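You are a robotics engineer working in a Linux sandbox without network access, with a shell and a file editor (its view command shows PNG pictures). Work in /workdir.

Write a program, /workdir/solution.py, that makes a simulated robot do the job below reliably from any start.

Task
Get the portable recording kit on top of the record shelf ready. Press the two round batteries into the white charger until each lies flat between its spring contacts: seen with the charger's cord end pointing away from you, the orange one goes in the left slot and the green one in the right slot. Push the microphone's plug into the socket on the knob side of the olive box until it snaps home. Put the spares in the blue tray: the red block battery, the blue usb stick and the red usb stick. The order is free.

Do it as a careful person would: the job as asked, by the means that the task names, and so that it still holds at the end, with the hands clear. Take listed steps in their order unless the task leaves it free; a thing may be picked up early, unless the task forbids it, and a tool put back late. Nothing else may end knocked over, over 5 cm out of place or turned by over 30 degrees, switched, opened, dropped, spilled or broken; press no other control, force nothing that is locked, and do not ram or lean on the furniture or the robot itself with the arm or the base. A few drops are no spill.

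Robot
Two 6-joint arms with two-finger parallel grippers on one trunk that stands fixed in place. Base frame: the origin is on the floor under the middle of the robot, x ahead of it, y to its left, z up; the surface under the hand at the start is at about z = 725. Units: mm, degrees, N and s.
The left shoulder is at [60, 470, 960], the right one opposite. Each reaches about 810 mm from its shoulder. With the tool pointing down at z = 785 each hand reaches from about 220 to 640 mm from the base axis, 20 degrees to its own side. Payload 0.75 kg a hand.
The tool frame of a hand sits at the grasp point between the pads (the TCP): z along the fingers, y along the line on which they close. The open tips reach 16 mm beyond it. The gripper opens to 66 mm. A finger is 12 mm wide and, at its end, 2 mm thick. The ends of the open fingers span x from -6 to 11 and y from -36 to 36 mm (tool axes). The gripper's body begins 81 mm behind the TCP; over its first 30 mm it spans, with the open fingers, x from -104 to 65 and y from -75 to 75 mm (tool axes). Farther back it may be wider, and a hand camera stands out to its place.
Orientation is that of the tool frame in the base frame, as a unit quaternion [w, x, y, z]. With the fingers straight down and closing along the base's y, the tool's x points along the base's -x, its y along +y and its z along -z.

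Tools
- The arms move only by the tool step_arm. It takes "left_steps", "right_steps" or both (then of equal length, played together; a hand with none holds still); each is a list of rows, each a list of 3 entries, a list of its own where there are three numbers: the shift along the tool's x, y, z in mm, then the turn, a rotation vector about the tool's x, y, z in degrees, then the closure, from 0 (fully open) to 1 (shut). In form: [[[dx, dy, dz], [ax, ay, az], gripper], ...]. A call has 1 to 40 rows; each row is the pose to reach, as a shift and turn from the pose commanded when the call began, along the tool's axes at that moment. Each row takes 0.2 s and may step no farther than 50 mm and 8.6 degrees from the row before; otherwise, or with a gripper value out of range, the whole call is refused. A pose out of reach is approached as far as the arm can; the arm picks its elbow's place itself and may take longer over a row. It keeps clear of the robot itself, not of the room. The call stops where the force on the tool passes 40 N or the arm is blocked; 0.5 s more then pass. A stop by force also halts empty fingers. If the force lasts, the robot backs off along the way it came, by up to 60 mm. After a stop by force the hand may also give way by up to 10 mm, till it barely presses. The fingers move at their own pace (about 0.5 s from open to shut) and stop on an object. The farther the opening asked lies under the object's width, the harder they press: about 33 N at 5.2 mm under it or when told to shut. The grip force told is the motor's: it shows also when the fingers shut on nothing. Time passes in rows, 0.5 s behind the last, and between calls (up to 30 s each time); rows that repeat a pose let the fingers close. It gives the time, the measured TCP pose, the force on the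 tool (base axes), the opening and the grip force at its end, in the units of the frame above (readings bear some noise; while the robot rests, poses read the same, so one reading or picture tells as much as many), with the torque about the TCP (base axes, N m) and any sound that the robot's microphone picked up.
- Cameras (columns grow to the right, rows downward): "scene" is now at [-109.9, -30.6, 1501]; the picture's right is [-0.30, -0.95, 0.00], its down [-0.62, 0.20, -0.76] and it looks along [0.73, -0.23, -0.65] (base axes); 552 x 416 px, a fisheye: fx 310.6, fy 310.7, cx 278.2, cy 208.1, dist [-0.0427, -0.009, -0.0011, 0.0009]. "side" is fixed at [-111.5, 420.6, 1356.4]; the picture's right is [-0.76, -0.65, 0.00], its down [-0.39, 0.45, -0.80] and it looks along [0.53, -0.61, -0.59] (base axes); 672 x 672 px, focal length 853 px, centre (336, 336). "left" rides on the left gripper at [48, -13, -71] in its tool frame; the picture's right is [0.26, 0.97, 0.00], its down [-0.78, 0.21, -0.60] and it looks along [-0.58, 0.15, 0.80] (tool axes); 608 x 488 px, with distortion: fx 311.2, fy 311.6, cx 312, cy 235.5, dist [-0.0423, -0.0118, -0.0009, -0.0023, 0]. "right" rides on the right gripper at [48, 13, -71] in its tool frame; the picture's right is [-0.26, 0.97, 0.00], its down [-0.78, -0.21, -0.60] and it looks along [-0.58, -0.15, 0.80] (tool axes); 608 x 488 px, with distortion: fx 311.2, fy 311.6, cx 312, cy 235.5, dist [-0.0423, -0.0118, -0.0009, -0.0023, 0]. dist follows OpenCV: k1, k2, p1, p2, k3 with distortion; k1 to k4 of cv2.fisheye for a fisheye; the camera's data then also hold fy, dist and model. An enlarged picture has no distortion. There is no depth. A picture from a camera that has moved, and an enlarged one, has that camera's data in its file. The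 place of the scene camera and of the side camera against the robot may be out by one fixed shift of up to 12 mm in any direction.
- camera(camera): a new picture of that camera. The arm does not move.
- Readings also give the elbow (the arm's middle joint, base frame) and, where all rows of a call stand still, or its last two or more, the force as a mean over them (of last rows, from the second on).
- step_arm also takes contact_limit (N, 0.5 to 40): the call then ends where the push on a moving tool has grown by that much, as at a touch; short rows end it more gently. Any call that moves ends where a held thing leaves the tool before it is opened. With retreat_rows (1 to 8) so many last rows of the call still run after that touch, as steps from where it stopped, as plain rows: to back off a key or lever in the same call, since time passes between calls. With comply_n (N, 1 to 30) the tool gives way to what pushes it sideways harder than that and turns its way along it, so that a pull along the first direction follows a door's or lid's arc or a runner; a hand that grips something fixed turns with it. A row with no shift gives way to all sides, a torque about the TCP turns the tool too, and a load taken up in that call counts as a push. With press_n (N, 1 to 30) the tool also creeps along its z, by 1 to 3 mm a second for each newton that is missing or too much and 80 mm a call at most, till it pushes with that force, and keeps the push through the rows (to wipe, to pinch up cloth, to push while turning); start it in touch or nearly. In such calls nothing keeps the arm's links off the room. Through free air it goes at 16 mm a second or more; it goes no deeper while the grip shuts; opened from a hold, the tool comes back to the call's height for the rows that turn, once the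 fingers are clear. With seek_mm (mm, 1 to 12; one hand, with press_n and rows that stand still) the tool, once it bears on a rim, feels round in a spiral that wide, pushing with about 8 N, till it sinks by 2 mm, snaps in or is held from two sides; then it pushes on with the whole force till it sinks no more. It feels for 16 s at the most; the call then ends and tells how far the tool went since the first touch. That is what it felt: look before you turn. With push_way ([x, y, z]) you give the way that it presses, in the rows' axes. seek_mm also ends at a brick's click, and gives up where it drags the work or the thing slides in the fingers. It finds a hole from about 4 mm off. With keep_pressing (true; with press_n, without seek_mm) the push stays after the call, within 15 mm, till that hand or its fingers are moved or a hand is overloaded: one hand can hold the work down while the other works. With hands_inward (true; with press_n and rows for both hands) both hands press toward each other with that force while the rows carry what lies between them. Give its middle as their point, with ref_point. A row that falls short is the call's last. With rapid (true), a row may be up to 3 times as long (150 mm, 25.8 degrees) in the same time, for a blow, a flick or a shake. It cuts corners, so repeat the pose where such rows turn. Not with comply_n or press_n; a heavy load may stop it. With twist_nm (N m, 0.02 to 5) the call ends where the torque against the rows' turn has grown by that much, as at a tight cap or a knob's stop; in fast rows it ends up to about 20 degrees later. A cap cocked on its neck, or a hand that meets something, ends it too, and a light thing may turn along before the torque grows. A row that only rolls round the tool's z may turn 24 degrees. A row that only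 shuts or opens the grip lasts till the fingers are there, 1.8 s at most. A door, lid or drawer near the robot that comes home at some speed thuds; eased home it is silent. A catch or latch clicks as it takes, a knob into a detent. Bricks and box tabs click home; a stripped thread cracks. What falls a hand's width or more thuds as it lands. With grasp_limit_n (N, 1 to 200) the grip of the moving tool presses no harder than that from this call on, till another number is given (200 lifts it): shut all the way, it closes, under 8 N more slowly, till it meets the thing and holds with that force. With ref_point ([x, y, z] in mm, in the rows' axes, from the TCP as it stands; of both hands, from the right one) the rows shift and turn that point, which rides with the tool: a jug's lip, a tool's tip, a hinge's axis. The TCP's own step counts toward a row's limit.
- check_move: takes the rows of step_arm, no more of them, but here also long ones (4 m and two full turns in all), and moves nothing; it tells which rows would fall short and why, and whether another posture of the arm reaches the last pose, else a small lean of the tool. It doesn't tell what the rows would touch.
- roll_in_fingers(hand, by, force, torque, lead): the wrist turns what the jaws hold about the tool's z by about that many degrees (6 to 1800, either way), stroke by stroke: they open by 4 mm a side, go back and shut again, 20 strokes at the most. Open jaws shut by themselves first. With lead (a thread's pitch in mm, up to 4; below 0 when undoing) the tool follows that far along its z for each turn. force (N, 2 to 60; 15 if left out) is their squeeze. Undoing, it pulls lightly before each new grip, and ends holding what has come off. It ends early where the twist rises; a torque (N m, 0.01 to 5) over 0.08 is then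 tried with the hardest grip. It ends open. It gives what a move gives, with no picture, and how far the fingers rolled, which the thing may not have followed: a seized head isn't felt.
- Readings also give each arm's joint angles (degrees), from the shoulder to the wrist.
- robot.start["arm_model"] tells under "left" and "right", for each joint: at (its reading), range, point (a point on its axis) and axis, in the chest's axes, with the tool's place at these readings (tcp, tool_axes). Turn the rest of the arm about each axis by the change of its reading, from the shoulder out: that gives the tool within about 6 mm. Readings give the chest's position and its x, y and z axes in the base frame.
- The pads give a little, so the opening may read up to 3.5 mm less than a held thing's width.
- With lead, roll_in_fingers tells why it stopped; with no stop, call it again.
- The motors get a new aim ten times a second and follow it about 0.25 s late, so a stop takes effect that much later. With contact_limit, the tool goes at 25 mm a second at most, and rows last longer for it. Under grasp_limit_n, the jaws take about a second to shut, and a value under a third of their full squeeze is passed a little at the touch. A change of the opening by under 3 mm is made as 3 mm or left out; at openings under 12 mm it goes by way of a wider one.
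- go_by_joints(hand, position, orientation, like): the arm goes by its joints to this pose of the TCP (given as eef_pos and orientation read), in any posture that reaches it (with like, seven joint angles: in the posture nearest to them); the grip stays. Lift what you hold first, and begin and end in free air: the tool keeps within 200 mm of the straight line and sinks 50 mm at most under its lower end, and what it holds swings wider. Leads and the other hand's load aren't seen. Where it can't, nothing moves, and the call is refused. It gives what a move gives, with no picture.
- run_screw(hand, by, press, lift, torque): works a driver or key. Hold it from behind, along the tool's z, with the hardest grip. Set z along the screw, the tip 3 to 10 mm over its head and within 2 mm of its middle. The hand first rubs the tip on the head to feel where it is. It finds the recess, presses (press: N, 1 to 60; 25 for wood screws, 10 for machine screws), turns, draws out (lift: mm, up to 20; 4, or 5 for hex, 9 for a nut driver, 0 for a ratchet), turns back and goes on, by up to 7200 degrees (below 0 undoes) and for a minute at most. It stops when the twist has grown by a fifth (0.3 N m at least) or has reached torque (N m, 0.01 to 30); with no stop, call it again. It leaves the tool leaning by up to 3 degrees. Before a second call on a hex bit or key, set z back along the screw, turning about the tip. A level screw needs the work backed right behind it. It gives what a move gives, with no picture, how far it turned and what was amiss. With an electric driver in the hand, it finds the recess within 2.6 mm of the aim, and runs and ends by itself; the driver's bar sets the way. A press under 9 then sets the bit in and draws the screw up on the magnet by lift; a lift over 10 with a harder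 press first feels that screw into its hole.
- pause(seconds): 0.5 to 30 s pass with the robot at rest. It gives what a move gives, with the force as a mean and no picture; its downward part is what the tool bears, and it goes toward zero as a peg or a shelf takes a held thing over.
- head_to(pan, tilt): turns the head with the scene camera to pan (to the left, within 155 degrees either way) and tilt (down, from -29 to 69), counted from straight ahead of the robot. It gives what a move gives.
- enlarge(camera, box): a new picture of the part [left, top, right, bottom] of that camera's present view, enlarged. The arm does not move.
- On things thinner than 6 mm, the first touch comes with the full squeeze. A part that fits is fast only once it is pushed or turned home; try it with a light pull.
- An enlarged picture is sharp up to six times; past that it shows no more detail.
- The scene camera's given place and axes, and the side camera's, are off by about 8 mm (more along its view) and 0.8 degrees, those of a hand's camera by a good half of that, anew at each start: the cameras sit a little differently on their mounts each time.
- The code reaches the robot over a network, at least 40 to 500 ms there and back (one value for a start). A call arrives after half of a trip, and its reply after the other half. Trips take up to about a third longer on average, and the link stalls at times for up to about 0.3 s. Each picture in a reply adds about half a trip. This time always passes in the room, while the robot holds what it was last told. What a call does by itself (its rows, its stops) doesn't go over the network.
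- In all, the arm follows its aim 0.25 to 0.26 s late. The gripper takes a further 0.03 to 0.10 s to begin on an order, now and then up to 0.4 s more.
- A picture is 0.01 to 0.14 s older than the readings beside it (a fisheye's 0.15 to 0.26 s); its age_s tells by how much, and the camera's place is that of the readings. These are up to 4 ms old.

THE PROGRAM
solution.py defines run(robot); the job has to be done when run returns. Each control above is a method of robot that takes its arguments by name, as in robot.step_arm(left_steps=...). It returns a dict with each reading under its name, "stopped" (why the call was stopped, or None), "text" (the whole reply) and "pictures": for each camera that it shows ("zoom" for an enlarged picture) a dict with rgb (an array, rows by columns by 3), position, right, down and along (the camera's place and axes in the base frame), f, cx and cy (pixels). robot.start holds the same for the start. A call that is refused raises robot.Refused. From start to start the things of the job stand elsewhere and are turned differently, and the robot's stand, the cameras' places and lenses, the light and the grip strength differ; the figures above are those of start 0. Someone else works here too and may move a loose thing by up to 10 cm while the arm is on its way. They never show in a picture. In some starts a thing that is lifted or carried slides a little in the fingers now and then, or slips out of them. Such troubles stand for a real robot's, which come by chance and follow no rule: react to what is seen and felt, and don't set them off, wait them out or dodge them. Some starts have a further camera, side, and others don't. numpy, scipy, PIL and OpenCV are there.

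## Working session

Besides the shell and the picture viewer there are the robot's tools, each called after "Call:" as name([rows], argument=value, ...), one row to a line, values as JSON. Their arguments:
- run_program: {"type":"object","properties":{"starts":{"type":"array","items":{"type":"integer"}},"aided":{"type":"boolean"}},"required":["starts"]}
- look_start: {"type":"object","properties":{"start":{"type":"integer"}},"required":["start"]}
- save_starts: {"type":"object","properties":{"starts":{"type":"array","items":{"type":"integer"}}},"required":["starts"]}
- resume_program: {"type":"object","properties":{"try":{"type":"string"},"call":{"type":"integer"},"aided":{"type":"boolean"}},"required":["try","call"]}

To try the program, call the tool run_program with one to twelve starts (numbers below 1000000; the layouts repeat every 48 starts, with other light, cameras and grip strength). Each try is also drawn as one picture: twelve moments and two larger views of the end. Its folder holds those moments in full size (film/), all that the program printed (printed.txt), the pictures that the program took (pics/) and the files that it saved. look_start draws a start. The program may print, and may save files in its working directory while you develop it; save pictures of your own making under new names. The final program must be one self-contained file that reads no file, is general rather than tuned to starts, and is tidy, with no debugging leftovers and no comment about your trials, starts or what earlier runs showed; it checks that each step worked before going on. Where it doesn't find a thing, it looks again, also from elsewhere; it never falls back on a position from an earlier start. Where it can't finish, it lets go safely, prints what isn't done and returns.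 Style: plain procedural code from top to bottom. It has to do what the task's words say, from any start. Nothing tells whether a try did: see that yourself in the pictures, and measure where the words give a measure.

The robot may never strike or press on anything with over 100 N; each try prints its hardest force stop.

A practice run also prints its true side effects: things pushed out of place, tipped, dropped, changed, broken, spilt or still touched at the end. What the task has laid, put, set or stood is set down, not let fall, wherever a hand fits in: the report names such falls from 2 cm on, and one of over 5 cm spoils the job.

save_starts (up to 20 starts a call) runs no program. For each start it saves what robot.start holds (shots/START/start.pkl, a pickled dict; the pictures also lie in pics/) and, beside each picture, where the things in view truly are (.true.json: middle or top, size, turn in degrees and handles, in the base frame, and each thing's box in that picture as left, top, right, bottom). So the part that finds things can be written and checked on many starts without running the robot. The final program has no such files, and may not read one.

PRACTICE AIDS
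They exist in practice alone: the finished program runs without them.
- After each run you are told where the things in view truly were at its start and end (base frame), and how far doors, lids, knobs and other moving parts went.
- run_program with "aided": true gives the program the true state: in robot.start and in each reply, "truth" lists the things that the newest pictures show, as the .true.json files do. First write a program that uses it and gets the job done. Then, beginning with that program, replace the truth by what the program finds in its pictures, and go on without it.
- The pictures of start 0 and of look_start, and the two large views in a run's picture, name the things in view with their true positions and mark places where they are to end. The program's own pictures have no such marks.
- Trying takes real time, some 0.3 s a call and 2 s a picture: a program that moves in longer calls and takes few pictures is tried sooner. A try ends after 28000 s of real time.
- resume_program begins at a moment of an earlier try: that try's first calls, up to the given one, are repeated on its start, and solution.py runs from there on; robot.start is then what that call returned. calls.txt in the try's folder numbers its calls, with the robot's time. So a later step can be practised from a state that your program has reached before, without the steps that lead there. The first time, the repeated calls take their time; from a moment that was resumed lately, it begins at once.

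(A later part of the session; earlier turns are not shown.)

```bash
cd /workdir && ls && ls src dev && wc -l src/*.py && cat dev/build.sh && cat dev/ed.py && cat src/i_run.py
```

```text
__pycache__
dev
devlib.py
pics
runs
shots
solution.py
src
src_bak_1010
start0
view
dev:
__pycache__
ba.py
ba0.pkl
ba14.pkl
ba5.pkl
build.sh
cal0.pkl
cal14.pkl
cal5.pkl
data.py
ed.py
err0.py
full.py
hook.py
kin.py
kit.py
main.py
mont.py
res_plug.py
show.py
t1.py
t10.py
t11.py
t12.py
t13.py
t14.py
t15.py
t16.py
t17.py
t18.py
t19.py
t2.py
t20.py
t21.py
t22.py
t23.py
t24.py
t25.py
t26.py
t27.py
t28.py
t29.py
t3.py
t30.py
t31.py
t32.py
t33.py
t34.py
t35.py
t36.py
t37.py
t38.py
t4.py
t5.py
t6.py
t7.py
t8.py
t9.py
tri.py
vis.py
wood.py
xp.py

src:
a_head.py
b_arm.py
c_cam.py
d_cal.py
e_see.py
f_plan.py
g_act.py
h_plug.py
i_run.py
   57 src/a_head.py
  243 src/b_arm.py
   60 src/c_cam.py
  178 src/d_cal.py
  247 src/e_see.py
  254 src/f_plan.py
  344 src/g_act.py
  151 src/h_plug.py
  157 src/i_run.py
 1691 total
#!/bin/sh
cd /workdir; cat src/[a-z]_*.py > dev/kit.py
def sub(path, old, new):
    path='/workdir/'+path
    s=open(path).read(); assert s.count(old)==1, (path, old, s.count(old)); open(path,'w').write(s.replace(old,new))
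# ---------------------------------------------------------------- the job

def get_bearings(world):
    """Calibrates the arms and finds the things."""
    views = survey(world["arms"], 0)
    try:
        world["shelf"] = calibrate(world["arms"], views)
    except Failed as trouble:
        print(trouble)
        views = survey(world["arms"], np.array([25, -50, -10]))
        world["shelf"] = calibrate(world["arms"], views)
    for view in views:
        view["wood"] = view["arm"]["wood"]
    world["bare"], world["wall"] = map_shelf(views, world["shelf"])
    for name in MODELS:
        identify(world, views, name)


def is_done(world, name):
    if world["unsure"] & {name, GOALS[name]}:
        return False
    return in_slot(world, name) if name in SLOTS else in_tray(world, name) if name in SPARES else plugged(world)


def next_move(world, names):
    """The first of these things that can be taken well, else the least awkward one. The plug waits for the others.

    A thing whose place is in doubt comes first, with no plan.
    """
    for name in names:
        if world["unsure"] & {name, GOALS[name]}:
            return name, None
    options = []
    for rank, name in enumerate(names):
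        way = plan(world, name) if name != "plug" or not options else None
        if way:
            options.append((way["cost"] + 6 * rank - 60 * (name == SPARES[0]), rank, name, way))
            if options[-1][0] < 24:
                break
    return min(options)[2:] if options else (names[0], None)


def find_again(world, name):
    """Looks for a thing and for its goal."""
    if not world["unsure"] & {name, GOALS[name]}:
        raise Failed(f"there is no way to take the {name}")
    if GOALS[name] in world["unsure"]:
        search(world, GOALS[name])
    if name == "plug" and snapped(world):
        check_plug(world, look_over(world, nearest_arm(world, world["home"]), plug_pose(world, PIN_LENGTH)[0], 2))
    elif name in world["unsure"]:
        search(world, name)


def bring(world, name, way):
    """Takes one thing and brings it to its goal, or to a place from where that can be done."""
    arm = way["arm"]
    if name == "plug" and not snapped(world) and not box_is_backed(world):
        back_the_box(world, arm)
    elif not grip(world, name, way):
        print(f"the {name} has been moved")
    elif name == "plug" and snapped(world):
        draw_box_back(world, arm)
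    else:
        lift(arm)
        if way["relay"]:
            set_down(world, arm, lambda: [way["relay"]])
        elif name in SLOTS:
            seat_battery(world, arm)
        elif name in SPARES:
            set_down(world, arm, lambda: tray_places(world, arm["load"]), "tray")
        else:
            plug_in(world, arm)
            draw_box_back(world, arm)


def put_aside(world, arm):
    """Sets the load down on bare shelf nearby."""
    lift(arm, 10)
    if arm["load"]["name"] == "plug":
        position, rotation = tool_pose(arm)
        move(arm, position - 45 * world["things"]["box"]["rotation"][:, 1], rotation, pace=8, learn=False)
    load, here = arm["load"], carried(arm["load"], *tool_pose(arm))
    set_down(world, arm, lambda: [(cost + np.linalg.norm(turn_of(rotation @ here["rotation"].T)) / 10, point, rotation)
                                  for cost, point, rotation in free_places(world, load, here["position"])])


def lower(world, arm):
    """Lowers the load until it rests on whatever is below."""
    position, rotation = tool_pose(arm)
    above = at(arm, arm["load"]["position"])[2] - arm["load"]["size"][2] / 2 - world["shelf"]
    for depth in np.arange(4, above + 4, 4):
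        move(arm, position - depth * UP, rotation, pace=99, learn=False)
        if tool_pose(arm)[0][2] > position[2] - depth + 9:
            break


def recover(world):
    """After a step has gone wrong: frees the hands without letting anything fall, and takes them off the shelf."""
    for arm in world["arms"]:
        if arm["parked"]:
            continue
        attempt(world, relax, arm)
        for way_out in (put_aside, lower):
            if still_held(world, arm) and not (arm["load"]["name"] == "plug" and snapped(world)):
                attempt(world, way_out, world, arm)
        if arm["load"] or tool_pose(arm)[0][2] < world["shelf"] + 45:
            attempt(world, let_go, world, arm)


def attempt(world, step, *arguments):
    """Runs a step and tells whether it worked."""
    try:
        step(*arguments)
    except (Failed, world["robot"].Refused) as trouble:
        print(trouble)
        return False
    return True


def review(world):
    """Looks once more at what has been put into the charger and the tray."""
    for goal in ("charger", "tray"):
        names = [name for name in GOALS if GOALS[name] == goal and is_done(world, name)]
        if names:
            place = world["things"][goal]["position"]
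            views = look_over(world, nearest_arm(world, place), place, 2, 160)
            world["unsure"].update(names + [goal])
            if confirm(world, views, goal):
                for name in names:
                    (check_battery if name in SLOTS else confirm)(world, views, name)


def work(world, tries):
    """Goes on until each thing is at its goal or has used up its tries."""
    while names := [name for name in GOALS if tries[name] and not is_done(world, name)]:
        name, way = next_move(world, names)
        tries[name] -= 1
        if not (attempt(world, bring, world, name, way) if way else attempt(world, find_again, world, name)):
            tries[name] = max(0, tries[name] - 1)
            recover(world)
            world["unsure"].update([name, GOALS[name]])


def run(robot):
    arms = [make_arm(robot, name) for name in ("left", "right")]
    world = dict(robot=robot, arms=arms, things={}, unsure=set(MODELS))
    if attempt(world, get_bearings, world):
        tries = dict.fromkeys(GOALS, 16)
        work(world, tries)
        attempt(world, review, world)
        work(world, tries)
        for arm in arms:
            if not arm["parked"]:
                attempt(world, withdraw, world, arm)
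    undone = [f"the {name} is not in the {goal}" for name, goal in GOALS.items() if not is_done(world, name)]
    print("Not done: " + "; ".join(undone) if undone else "The recording kit is ready.")
```

```bash
cd /workdir && cat src/h_plug.py && cat dev/main.py && cat dev/full.py dev/res_plug.py
```

```text
# ---------------------------------------------------------------- the plug

NOSE = np.array([18.0, 0.0, 0.0])               # front of the plug's body, in its own frame


def snapped(world):
    return any("snap" in arm["sounds"] for arm in world["arms"])


def box_is_backed(world):
    box = world["things"]["box"]
    return "backed" in world and abs(within(box, world["backed"])[1]) < 8


def back_the_box(world, arm):
    """Slides the light box back until the wall holds it, so that it can take the push of the plug."""
    tip = np.array([0.0, 0.0, 16.0])
    search(world, "box", arm)
    box = world["things"]["box"]
    world.setdefault("home", box["position"])
    way = box["rotation"][:, 1]
    rotation = fingers_down(heading(way), 30)
    start = box["position"] + box["rotation"] @ [5, -64, 6] - rotation @ tip
    set_gap(arm, 0)
    travel(world, arm, start - 35 * way + 15 * UP, rotation)
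    move(arm, start - 10 * way, rotation, pace=8)
    home_in(arm, tip, start - 8 * way + rotation @ tip, 1.5, 3)
    to_edge = max(0, int(gaps(box["position"][None], obstacles(world))[0, 0, 0]) - 76)
    move(arm, start + to_edge * way, rotation, pace=4, learn=False)
    reached = [(tool_pose(arm)[0] - start) @ way]
    for distance in range(to_edge + 4, to_edge + 60, 4):
        move(arm, start + distance * way, rotation, pace=99, learn=False)
        reached.append((tool_pose(arm)[0] - start) @ way)
        if distance - reached[-1] > 9 and reached[-1] - reached[-3:][0] < 2.5:
            break
    else:
        raise Failed("no wall was felt behind the box")
    relax(arm)
    move(arm, tool_pose(arm)[0] - 35 * way + 15 * UP, rotation, pace=8, learn=False)
    world["things"]["box"] = dict(box, position=box["position"] + reached[-1] * way)
    search(world, "box", arm)
    world["backed"] = world["things"]["box"]["position"]


def socket_shift(world, view):
    """How far from its known place, across the line of sight, a view shows the socket; None if it doesn't."""
    box, view = world["things"]["box"], dict(view, free=np.ones(view["rgb"].shape[:2], np.float32))
    mouth, facing = box["position"] + box["rotation"] @ SOCKET, plug_pose(world, 0)[1]
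    fits = [fit([view], dict(SOCKET_MODEL, position=mouth + view["axes"] @ [across, down, 0], rotation=facing),
                (4, 2.5, 1.5, 1, 0.6), (5, 5, 0.01, 0.01, 0.01, 0.01), view["axes"])
            for across, down in product((0, -5, 5), repeat=2)]
    socket = max(fits, key=lambda thing: thing["score"])
    return socket["position"] - mouth if socket["score"] > 0.45 else None


def side_views(world, arm):
    """The other hand's enlarged view of the held plug and the socket, if it can get one."""
    helper = next(other for other in world["arms"] if other is not arm)
    position, rotation = plug_pose(world, -10)
    target, bearing = position + rotation @ NOSE, heading(rotation[:, 0])
    poses = (viewpoint(world, helper, target, 185, bearing - angle * helper["side"], slant)
             for angle, slant in product((65, 55, 45), (52, 58, 63)))
    pose = next((pose for pose in poses if pose), None)
    if pose is None:
        return []
    travel(world, helper, *pose)
    set_gap(helper, 66)
    view = look_closer(helper, target, 115)
    withdraw(world, helper)
    shift = socket_shift(world, view)
    if shift is None:
        return []
    # The view is shifted to agree on the socket, and the fingers that hide things in it are the holder's.
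    position, rotation = tool_pose(arm)
    return [dict(view, place=view["place"] - shift, tcp=position, tool=rotation, gap=arm["gap"])]


def aim_plug(world, arm):
    """Holds the plug before the socket, so far to one side that this shows between the fingers, and measures both."""
    box = world["things"]["box"]
    mouth = box["position"] + box["rotation"] @ SOCKET
    for more in (0, 5, -5):
        position, rotation = holding(arm["load"], *plug_pose(world, -22))
        aside = 0.4 * arm["mount"][0][1] - 6 * arm["side"] + more
        move(arm, position + aside * rotation[:, 1], rotation, pace=6, learn=False)
        views = [look(arm), look_closer(arm, mouth - 15 * box["rotation"][:, 1], 150)]
        shift = socket_shift(world, views[1])
        if shift is not None:
            break
    else:
        raise Failed("the socket was not seen")
    ray = mouth + shift - views[1]["place"]
    box["position"] = box["position"] + shift - ray * shift[2] / ray[2]
    check_load(world, arm, views + side_views(world, arm))


def push_plug(world, arm, raised, force):
    """Guides the pin into the socket until the plug's body touches squarely, and then pushes hard."""
    load, (position, rotation) = arm["load"], plug_pose(world, 0)
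    position, way = position + raised * UP, rotation[:, 0]
    nose, line = load["position"] + load["rotation"] @ NOSE, position + rotation @ NOSE
    move(arm, *holding(load, position - 8 * way, rotation), pace=4)
    for depth in (-4, 4, 12, 18):
        home_in(arm, nose, line + depth * way, 1.0, 3)
    for _ in range(3):
        home_in(arm, nose, line + (PIN_LENGTH - 3) * way, 0.8, 3)
        nudge(arm, line + (PIN_LENGTH + 0.3) * way - at(arm, nose), nose, learn=False)
        if np.linalg.norm(np.cross(at(arm, nose) - line, way)) < 1.1:
            break
    bear(arm, nose, force * way - 2 * UP)


def plug_in(world, arm):
    """Pushes the held plug home. Further pushes are aimed afresh, and vary in force and height."""
    position, rotation = plug_pose(world, -32)
    travel(world, arm, *holding(arm["load"], position + 10 * UP, rotation))
    for raised, force in ((0, 27), (0, 29), (1.5, 31), (-1.5, 31)):
        aim_plug(world, arm)
        push_plug(world, arm, raised, force)
        if snapped(world):
            return
    raise Failed("the plug didn't snap home")


def draw_box_back(world, arm):
    """Draws the box to its own place by the plug, which also tries the plug's hold."""
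    box, (position, rotation) = world["things"]["box"], tool_pose(arm)
    way = box["rotation"][:, 1]
    move(arm, position + (within(box, world["home"])[1] - 4) * way, rotation, pace=4, learn=False)
    box["position"] = box["position"] + (tool_pose(arm)[0] - position) * [1, 1, 0]
    let_go(world, arm)
    check_plug(world, look_over(world, arm, (box["position"] + plug_pose(world, 0)[0]) / 2, 2))


def check_plug(world, views):
    """Finds the box in the views, and makes sure that the plug sits in its socket."""
    if not (confirm(world, views, "box") or identify(world, views, "box")):
        search(world, "box")
    position, rotation = plug_pose(world, PIN_LENGTH)
    body = dict(world["things"]["plug"], position=position, rotation=rotation)
    plug = fit(views, dict(body, parts=body["parts"][:1]), (6, 4, 2.5, 1.5), (5, 5, 1, 0.01, 2, 5), rotation)
    note(world, dict(plug, parts=body["parts"]))
    if plug["score"] < 0.25 and identify(world, views, "plug"):
        for arm in world["arms"]:
            arm["sounds"] = ""


def plugged(world):
    return snapped(world) and np.linalg.norm(world["things"]["box"]["position"] - world["home"]) < 30


import sys,time,traceback,os
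sys.path.insert(0,'/workdir/dev')
import kit
from show import *
from hook import Spy,slim,slimarm,dump
S=dict(n=0,views=[],base=0,tr=[],pic=0)
class Rob(Spy):
    def __getattr__(s,n):
        f=getattr(s.r,n)
        def g(**k):
            r=f(**k);S['n']+=1;S['t']=r.get('t',S.get('t'))
            if r.get('truth'): S['tr']=r['truth']
            if r.get('stopped') or r.get('heard'):
                h='left' if 'left_steps' in k or k.get('hand')=='left' else 'right'
                print('   #',S['n'],n,str(r.get('stopped'))[:75],r.get('heard'),np.round(r[h+'_eef_pos']),np.round(r[h+'_wrist_force']),np.round(r[h+'_joint angles']),len(k.get(h+'_steps',[])))
            return r
        return g
def wrap_fn(name,after=None,before=None):
    f=getattr(kit,name)
    def g(*a,**k):
        if before: before(*a,**k)
        r=f(*a,**k)
        if after: after(r,*a,**k)
        return r
    setattr(kit,name,g)
def e(t):
    try: return err(t,S['tr'])
    except Exception: return None
def show(views,things,tag):
    for v in views[:3]:
        im=draw(v,things);cv2.putText(im,'%d %s'%(S['n'],tag),(8,24),0,.8,(0,255,255),2);cv2.imwrite('v%03d.jpg'%S['pic'],im);S['pic']+=1
def on_view(v,*a):
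    d=slim(v);d['wood']=v.get('wood');d['n']=S['n'];d['truth']=S['tr'];d['load']=v['arm']['load'];S['views'].append(d)
wrap_fn('look',on_view);wrap_fn('look_closer',on_view)
def on_confirm(r,w,views,name,*a,**k):
    t=w['things'].get(name)
    print('  ',S['n'],'see',name,r,'%.2f %.2f'%(t.get('score',0),t.get('doubt',0)) if t else '',t['position'] if t else '',e(t) if t else '')
    if len(views)<22: show(views,[t] if t else [],name+' '+str(r))
wrap_fn('confirm',on_confirm);wrap_fn('identify',on_confirm)
def pre_load(w,arm,views): S['old']=arm['load']
def on_load(r,w,arm,views):
    l=arm['load'];t=carried(l,*tool_pose(arm))
    print('  ',S['n'],'load %.2f'%l['score'],l['position'],'moved',l['position']-S['old']['position'],turn_of(l['rotation']@S['old']['rotation'].T),'err',e(t),'gap',arm['gap'],'tilt %.1f'%(90+np.degrees(np.arcsin(t['rotation'][2,0]))),[x[2] for x in tru('microphone plug')] if t['name']=='plug' else '');show(views[-2:],[t],'load')
wrap_fn('check_load',on_load,pre_load)
def on_batt(r,w,views,name):
    t=w['things'][name];p,R=slot_pose(w,name);print('  ',S['n'],'slot %.2f'%t['score'],(t['position']-p)@R,round(t['rotation'][2,0],3),kit.in_slot(w,name),[(a['centre'],a['tilt']) for a in true_of(S['tr'],name)]);show(views,[t],'slot')
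wrap_fn('check_battery',on_batt)
def describe(p):
    R=p['rotation'];return '%s c%.0f y%.0f l%.0f g%.0f %s'%(p['arm']['name'][0],p['cost'],heading(np.cross(R[:,1],UP)),-np.degrees(np.arcsin(R[2,0])),p['gap'],'' if p['relay'] is None else 'RELAY '+str(p['relay'][1][:2].round()))
def snap(w):
    d=dict(w);d.pop('robot',0);d['arms']=[slimarm(a) for a in w['arms']];dump('snap%d.pkl'%S['n'],d)
def pre_bring(w,name,way): print(S['n'],'t',S.get('t'),'BRING',name,describe(way))
wrap_fn('bring',None,pre_bring)
wrap_fn('next_move',None,lambda w,n:snap(w))
for f in('plug_in','seat_battery'): wrap_fn(f,None,lambda w,arm,f=f:(snap(w),print('  ',S['n'],f)))
def tru(*keys): return [(x['centre'],x['yaw'],x['tilt']) for k in keys for x in S['tr'] if k in x['name'] and 'centre' in x]
def on_aim(r,w,arm):
    b=w['things']['box'];p,R=plug_pose(w,0);t=dict(SOCKET_MODEL,position=b['position']+b['rotation']@SOCKET,rotation=R)
    print('  ',S['n'],'socket',t['position'],tru('input socket'))
wrap_fn('aim_plug',on_aim)
def on_shift(r,w,v):
    b=w['things']['box'];p,R=plug_pose(w,0);t=dict(SOCKET_MODEL,position=b['position']+b['rotation']@SOCKET+(0 if r is None else r),rotation=R)
    print('  ',S['n'],'shift',v['arm']['name'],r);show([dict(v)],[t],'socket')
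wrap_fn('socket_shift',on_shift)
def pre_bear(arm,point,force):
    if abs(force[2])<5: print('  ',S['n'],'push',at(arm,point),tru('microphone plug','input socket'))
def on_bear(r,arm,point,force):
    if abs(force[2])<5: print('  ',S['n'],'pushed',at(arm,point),tru('microphone plug','input socket'))
wrap_fn('bear',on_bear,pre_bear)
def on_plug(r,w,views):
    t=w['things']['plug'];print('  ',S['n'],'plug sits %.2f'%t['score'],e(t),kit.plugged(w));show(views,[t],'plug')
wrap_fn('check_plug',on_plug)
def load_world(robot,path):
    w=pickle.load(open(path,'rb'));S['n']=int(path.split('snap')[-1][:-4])
    w['robot']=robot;w.setdefault('unsure',set())
    for a in w['arms']: a['robot']=robot;a.setdefault('sounds','');take_readings(a,robot.start)
    for t in list(w['things'].values())+[a['load'] for a in w['arms'] if a['load']]:
        m=[k for k in MODELS[t['name']] if np.allclose(k['size'],t['size'])];t['parts']=m[0]['parts'];t['seed']=m[0]['seed']
    return w
def guarded(f,robot):
    t0=time.time()
    try: f(Rob(robot))
    except Exception: print(traceback.format_exc()[-900:])
    finally:
        print('t',S.get('t'))
        dump('views.pkl',S['views']);print('calls',S['n'],'real',round(time.time()-t0))
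import sys
sys.path.insert(0,'/workdir/dev')
from main import *
import builtins,io
def run(robot):
    guarded(kit.run,robot)
import sys,glob
sys.path.insert(0,'/workdir/dev')
from main import *
def find(robot):
    """the saved state that matches the resumed moment"""
    best=[]
    for path in glob.glob('/workdir/runs/03[7-9]_*/snap*.pkl')+glob.glob('/workdir/runs/0[4-9]*_*/snap*.pkl'):
        w=pickle.load(open(path,'rb'))
        if len(w['arms'])<2: continue
        d=sum(np.linalg.norm(forward(a,a['q'])[0]-robot.start[a['name']+'_eef_pos']) for a in w['arms'])
        best.append((round(d,1),path))
    print(min(best));return load_world(robot,min(best)[1])
def go(robot):
    w=find(robot)
    for a in w['arms']: kit.look(a)
    kit.plug_in(w,w['arms'][1])
    kit.draw_box_back(w,w['arms'][1])
def run(robot): guarded(go,robot)
```

```bash
cd /workdir && cat src/a_head.py src/b_arm.py src/c_cam.py
```

```text
"""Gets the recording kit ready: batteries into the charger, plug into the socket, spares into the tray.

The arms' readings are some degrees off, so the program first calibrates each arm and its camera on the
wood grain of the shelf. Things are then found by colour and fitted with their shapes, and every grasp,
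placement and push is aimed from a close look and checked afterwards. Units: mm, degrees, N.
"""
from itertools import islice, product

import cv2
import numpy as np
from scipy.spatial.transform import Rotation

UP = np.array([0.0, 0.0, 1.0])
JOINTS = [0, 1, 3, 4, 5, 6]                    # the readings' third joint is a dummy


class Failed(Exception):
    """A step that did not work."""


# ---------------------------------------------------------------- geometry

def turn(vector):
    """Rotation matrix of a rotation vector in degrees."""
    return cv2.Rodrigues(np.radians(np.asarray(vector, float)))[0]


def turn_of(matrix):
    return Rotation.from_matrix(matrix).as_rotvec(degrees=True)


def spin(yaw):
    return turn([0, 0, yaw])


def heading(vector):
    return np.degrees(np.arctan2(vector[1], vector[0]))


def wrap(angle, period=360):
    return (angle + period / 2) % period - period / 2


def unit(vector):
    return vector / np.linalg.norm(vector, axis=-1, keepdims=True)


def orthonormal(matrix):
    u, _, v = np.linalg.svd(matrix)
    return u @ v


def fingers_down(yaw, lean=0.0, roll=0.0):
    """Tool orientation whose camera looks towards `yaw`; `lean` swings the fingertips that way."""
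    return spin(yaw) @ turn([roll, 0, 0]) @ turn([0, -lean, 0]) @ np.diag([-1.0, 1.0, -1.0])


# ---------------------------------------------------------------- arms

# Friction holds a joint still while its command stays within a band: the band's usual middle and its width.
BAND_MIDDLE = np.array([0.0, -1.3, -0.45, 0.0, 0.05, 0.0])
BAND_WIDTH = np.array([0.28, 2.0, 0.9, 0.4, 0.4, 0.4])
GIVE = np.array([0.45, 0.38, 0.3, 0.38, 0.38, 0.38])         # degrees by which a joint gives under one N m
JOINT_LIMITS = np.array([[-150, -60, 28, -110, 14, -166], [150, 69, 160, 110, 120, 166]])


def make_arm(robot, name):
    """The state of one arm. Its joint vectors are kept as read; adding `offset` gives the true ones."""
    start = robot.start
    model = start["arm_model"][name]
    chest, origin = np.array(start["chest axes"]).T, np.array(start["chest position"])
    arm = dict(robot=robot, name=name, side=1 if name == "left" else -1, grip=0.0, band=BAND_MIDDLE.copy(),
               rest=np.array(model["at"])[JOINTS], offset=np.zeros(6), load=None, parked=False, sounds="",
               points=np.array(model["point"])[JOINTS] @ chest.T + origin,
               axes=unit(np.array(model["axis"])[JOINTS] @ chest.T),
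               tcp=chest @ model["tcp"] + origin, tool=orthonormal(chest @ np.array(model["tool_axes"]).T))
    place, axes = given_pose(start["pictures"][name])
    arm["given_mount"] = arm["mount"] = (arm["tool"].T @ (place - arm["tcp"]), arm["tool"].T @ axes)
    arm["command"], arm["adrift"] = arm["rest"].copy(), True
    take_readings(arm, start)
    return arm


def forward(arm, q):
    """TCP position, tool orientation and their Jacobian (per degree) at joint angles q."""
    rotation, shift, axes, points = np.eye(3), np.zeros(3), [], []
    for axis, point, angle in zip(arm["axes"], arm["points"], q - arm["rest"]):
        axes.append(rotation @ axis)
        points.append(rotation @ point + shift)
        step = turn(axis * angle)
        shift = shift + rotation @ (point - step @ point)
        rotation = rotation @ step
    position = rotation @ arm["tcp"] + shift
    axes = np.array(axes)
    return position, rotation @ arm["tool"], np.r_[np.radians(np.cross(axes, position - points).T), axes.T]


def inverse(arm, position, rotation, q):
    """Joint angles near q that give the pose, or None."""
    weight = np.array([1, 1, 1, 3, 3, 3])
    for _ in range(30):
        now, facing, jacobian = forward(arm, q)
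        error = np.r_[position - now, turn_of(rotation @ facing.T)] * weight
        if np.abs(error).max() < 0.01:
            return q
        jacobian = jacobian * weight[:, None]
        step = np.linalg.solve(jacobian.T @ jacobian + 0.002 * np.eye(6), jacobian.T @ error)
        q = q + step * min(1.0, 20 / np.abs(step).max())
    return None


def to_wrist(arm, position, rotation):
    """The line from the shoulder to the wrist of a tool pose."""
    return position - rotation[:, 2] * np.linalg.norm(arm["tcp"] - arm["points"][4]) - arm["points"][1]


def posture(arm, position, rotation, margin=0.0):
    """Joint angles, as read, that truly bring the tool to a pose with the elbow up; None if out of reach."""
    wrist = to_wrist(arm, position, rotation)
    if np.linalg.norm(wrist) > 602:
        return None
    bearing = -arm["side"] * heading(wrist)
    roll = wrap(-arm["side"] * (heading(wrist) - heading(np.cross(rotation[:, 1], UP))))
    q = inverse(arm, position, rotation, np.array([bearing, 35, 70, 0, 70, roll]))
    if q is None:
        return None
    q = q - arm["offset"]
    q[5] = wrap(q[5])
    return q if np.all(q > JOINT_LIMITS[0] + margin) and np.all(q < JOINT_LIMITS[1] - margin) else None


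def tool_pose(arm, q=None):
    """Where the tool truly is."""
    return forward(arm, (arm["q"] if q is None else q) + arm["offset"])[:2]


def take_readings(arm, reply):
    name = arm["name"]
    q = np.array(reply[name + "_joint angles"])[JOINTS]
    position, _, jacobian = forward(arm, q)
    # The position is read more finely than the joints are.
    fine = jacobian[:3].T @ np.linalg.solve(jacobian[:3] @ jacobian[:3].T + 10 * np.eye(3),
                                            reply[name + "_eef_pos"] - position)
    arm.update(q=q + fine, gap=reply[name + "_finger_gap"], sounds=arm["sounds"] + str(reply.get("heard") or ""))


def send(arm, commands):
    """Runs the arm through commanded joint vectors; a step too long for one row is split."""
    origin, frame, _ = forward(arm, arm["command"])
    rows, last = [], arm["command"]
    for command in commands:
        (p0, r0, _), (p1, r1, _) = forward(arm, last), forward(arm, command)
        parts = int(max(np.linalg.norm(p1 - p0) / 46, np.linalg.norm(turn_of(r0.T @ r1)) / 8)) + 1
        rows += [last + (command - last) * part / parts for part in range(1, parts + 1)]
        last = command
    for first in range(0, len(rows), 40):
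        steps = []
        for command in rows[first:first + 40]:
            position, rotation, _ = forward(arm, command)
            steps.append([(frame.T @ (position - origin)).tolist(), turn_of(frame.T @ rotation).tolist(), arm["grip"]])
        reply = arm["robot"].step_arm(**{arm["name"] + "_steps": steps})
        take_readings(arm, reply)
        arm["command"], origin, frame = command, position, rotation
        if reply["stopped"]:
            arm["command"], arm["band"], arm["adrift"] = arm["q"].copy(), BAND_MIDDLE.copy(), True
            break
    return reply


def learn_bands(arm, way):
    """A joint that has just moved sits at the edge of its friction band; any other one lies within it."""
    lead = arm["command"] - arm["q"]
    band = np.where(way != 0, lead - way * BAND_WIDTH / 2,
                    np.clip(arm["band"], lead - BAND_WIDTH / 2, lead + BAND_WIDTH / 2))
    arm["band"] = np.clip(band, BAND_MIDDLE - 1.2, BAND_MIDDLE + 1.2)


def follow(arm, path, learn=True):
    """Takes the joints along a path, commanding each ahead by what its friction holds back."""
    command, reached, way, commands = arm["command"].copy(), arm["q"].copy(), np.zeros(6), []
    for q in path:
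        moves = np.abs(q - reached) > 0.05
        way[moves] = np.sign(q - reached)[moves]
        reached[moves] = q[moves]
        command = np.where(moves, q + arm["band"] + way * BAND_WIDTH / 2, command)
        commands.append(command)
    reply = send(arm, commands + commands[-1:] * 2)
    if reply["stopped"]:
        raise Failed("the arm was stopped: " + str(reply["stopped"]))
    if learn:
        learn_bands(arm, way)


def point_jacobian(arm, point):
    """How a point of the tool frame moves with each joint, in mm per degree."""
    _, rotation, jacobian = forward(arm, arm["q"] + arm["offset"])
    return jacobian[:3] + np.radians(np.cross(jacobian[3:].T, rotation @ point).T)


def nudge(arm, shift, point, learn=True):
    """Shifts a point of the tool by a few millimetres. The command doesn't turn: small turns come in jerks."""
    at_point = point_jacobian(arm, point)
    origin, frame, jacobian = forward(arm, arm["command"])
    per_mm = np.linalg.inv(jacobian)[:, :3]
    slack = np.clip(arm["command"] - arm["q"] - arm["band"], -BAND_WIDTH / 2, BAND_WIDTH / 2)
    step, before = np.zeros(3), arm["q"].copy()
    for _ in range(150):
        pull = slack + per_mm @ step
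        miss = shift - at_point @ (pull - np.clip(pull, -BAND_WIDTH / 2, BAND_WIDTH / 2))
        if np.linalg.norm(miss) < 0.1:
            break
        step = step + 0.4 * miss
    command = inverse(arm, origin + step, frame, arm["command"])
    if command is None:
        raise Failed("a small move is out of reach")
    reply = send(arm, [command] * 3)
    if reply["stopped"]:
        raise Failed("the arm was stopped: " + str(reply["stopped"]))
    if learn:
        moved = arm["q"] - before
        learn_bands(arm, np.sign(moved) * (np.abs(moved) > 0.15))


def relax(arm):
    """Takes the push off whatever the hand touches."""
    arm["band"] = BAND_MIDDLE.copy()
    send(arm, [arm["q"] + BAND_MIDDLE] * 3)


def bear(arm, point, force):
    """Pushes for a moment with a point of the tool. Each joint takes its share, so that the push goes straight."""
    lead = GIVE * np.degrees(point_jacobian(arm, point).T @ force) / 1000
    send(arm, [arm["command"] + lead * share for share in (0.35, 0.7, 1, 1, 1)])
    relax(arm)


def gentle(count):
    """Shares of a way, from 0 to 1 in so many steps, that start and end gently."""
    shares = np.linspace(0, 1, count + 1)
    return shares - 0.3 * np.sin(2 * np.pi * shares) / (2 * np.pi)


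def straight_path(arm, q, position, rotation, pace):
    """Joint path of a straight move that starts and ends gently; None if it leaves the arm's reach."""
    start, facing = tool_pose(arm, q)
    twist = turn_of(rotation @ facing.T)
    count = int(max(np.linalg.norm(position - start) / pace, np.linalg.norm(twist) / 6) * 1.3) + 1
    path = []
    for s in gentle(count)[1:]:
        q = inverse(arm, start + (position - start) * s, turn(twist * s) @ facing, q + arm["offset"])
        if q is None or q[2] < 19:
            return None
        q = q - arm["offset"]
        path.append(q)
    return path


def move(arm, position, rotation, pace, learn=True):
    path = straight_path(arm, arm["q"], position, rotation, pace)
    if path is None:
        raise Failed("a straight move is out of reach")
    follow(arm, path, learn)


def anchor(arm):
    """Gives the arm an absolute command, so that the relative ones start from a known pose. In free air only."""
    command = arm["q"] + BAND_MIDDLE
    position, rotation, _ = forward(arm, command)
    x, y, z, w = Rotation.from_matrix(rotation).as_quat()
    take_readings(arm, arm["robot"].go_by_joints(hand=arm["name"], position=position.tolist(),
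                                                 orientation=[w, x, y, z], like=np.insert(command, 2, 0).tolist()))
    arm["command"], arm["band"], arm["adrift"] = command, BAND_MIDDLE.copy(), False


def swing(arm, goal, floor):
    """Goes by the joints to a posture; on the way the TCP is kept above the height `floor`."""
    if goal is None:
        raise Failed("a pose is out of reach")
    if arm["adrift"]:
        anchor(arm)
    start = arm["q"]
    (p0, _), (p1, _) = tool_pose(arm), tool_pose(arm, goal)
    count = int(max(np.linalg.norm(p1 - p0) / 24, np.abs(goal - start).max() / 5.5)) + 2
    path = []
    for share in gentle(count)[1:]:
        q = start + (goal - start) * share
        position, _, jacobian = forward(arm, q + arm["offset"])
        lift = max(0.0, min(floor, p0[2], p1[2]) - position[2]) / jacobian[2, 1]
        path.append(q + lift * np.array([0, 1, 0, 0, -1, 0]))
    follow(arm, path)


def set_gap(arm, gap):
    """Opens or shuts the fingers to a gap, with the arm at rest."""
    grip = float(np.clip(1 - gap / 66, 0, 1))
    if grip != arm["grip"]:
        arm["grip"] = grip
        send(arm, [arm["command"]] * 2)


# ---------------------------------------------------------------- cameras

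def given_pose(picture):
    return np.array(picture["position"], float), orthonormal(np.c_[picture["right"], picture["down"], picture["along"]])


def to_pixels(view, points):
    """Pixels (column, row) at which a view shows points of the base frame."""
    local = (points - view["place"]) @ view["axes"]
    depth = np.maximum(local[..., 2], 1e-3)
    x, y = local[..., 0] / depth, local[..., 1] / depth
    k1, k2, p1, p2, k3 = view["lens"]
    r2 = np.minimum(x * x + y * y, 2.2)
    k = 1 + r2 * (k1 + r2 * (k2 + r2 * k3))
    x, y = x * k + 2 * p1 * x * y + p2 * (r2 + 2 * x * x), y * k + p1 * (r2 + 2 * y * y) + 2 * p2 * x * y
    return np.stack([x, y], -1) * view["focal"] + view["centre"]


def sample(image, pixels):
    pixels = np.clip(pixels, -5, 5000).astype(np.float32)
    return cv2.remap(image, pixels[..., 0], pixels[..., 1], cv2.INTER_LINEAR)


def place_view(view):
    """Sets a view's true camera pose from its joint angles and its arm's calibration."""
    arm = view["arm"]
    view["tcp"], view["tool"] = tool_pose(arm, view["q"])
    view["place"], view["axes"] = view["tcp"] + view["tool"] @ arm["mount"][0], view["tool"] @ arm["mount"][1]


def make_view(arm, picture):
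    view = dict(arm=arm, rgb=picture["rgb"], gap=arm["gap"], lens=picture.get("dist", np.zeros(5)),
                focal=np.array([picture["f"], picture.get("fy", picture["f"])]),
                centre=np.array([picture["cx"], picture["cy"]]) - 0.5)
    if "wood" in arm:
        view["wood"] = arm["wood"]
    place, axes = given_pose(picture)
    tool = axes @ arm["given_mount"][1].T
    q = inverse(arm, place - tool @ arm["given_mount"][0], tool, arm["q"])
    view["q"] = arm["q"] if q is None else q
    place_view(view)
    return view


def look(arm):
    view = make_view(arm, arm["robot"].camera(camera=arm["name"])["pictures"][arm["name"]])
    arm["view"] = view
    return view


def look_closer(arm, point, span):
    """An enlarged view round a point, `span` pixels of the plain picture wide."""
    plain = dict(arm["view"], q=arm["q"])
    place_view(plain)
    half = np.array([span / 2, span * 0.4])
    middle = np.clip(to_pixels(plain, point), half, plain["rgb"].shape[1::-1] - half)
    box = [int(value) for value in np.r_[middle - half, middle + half]]
    return make_view(arm, arm["robot"].enlarge(camera=arm["name"], box=box)["pictures"]["zoom"])
```

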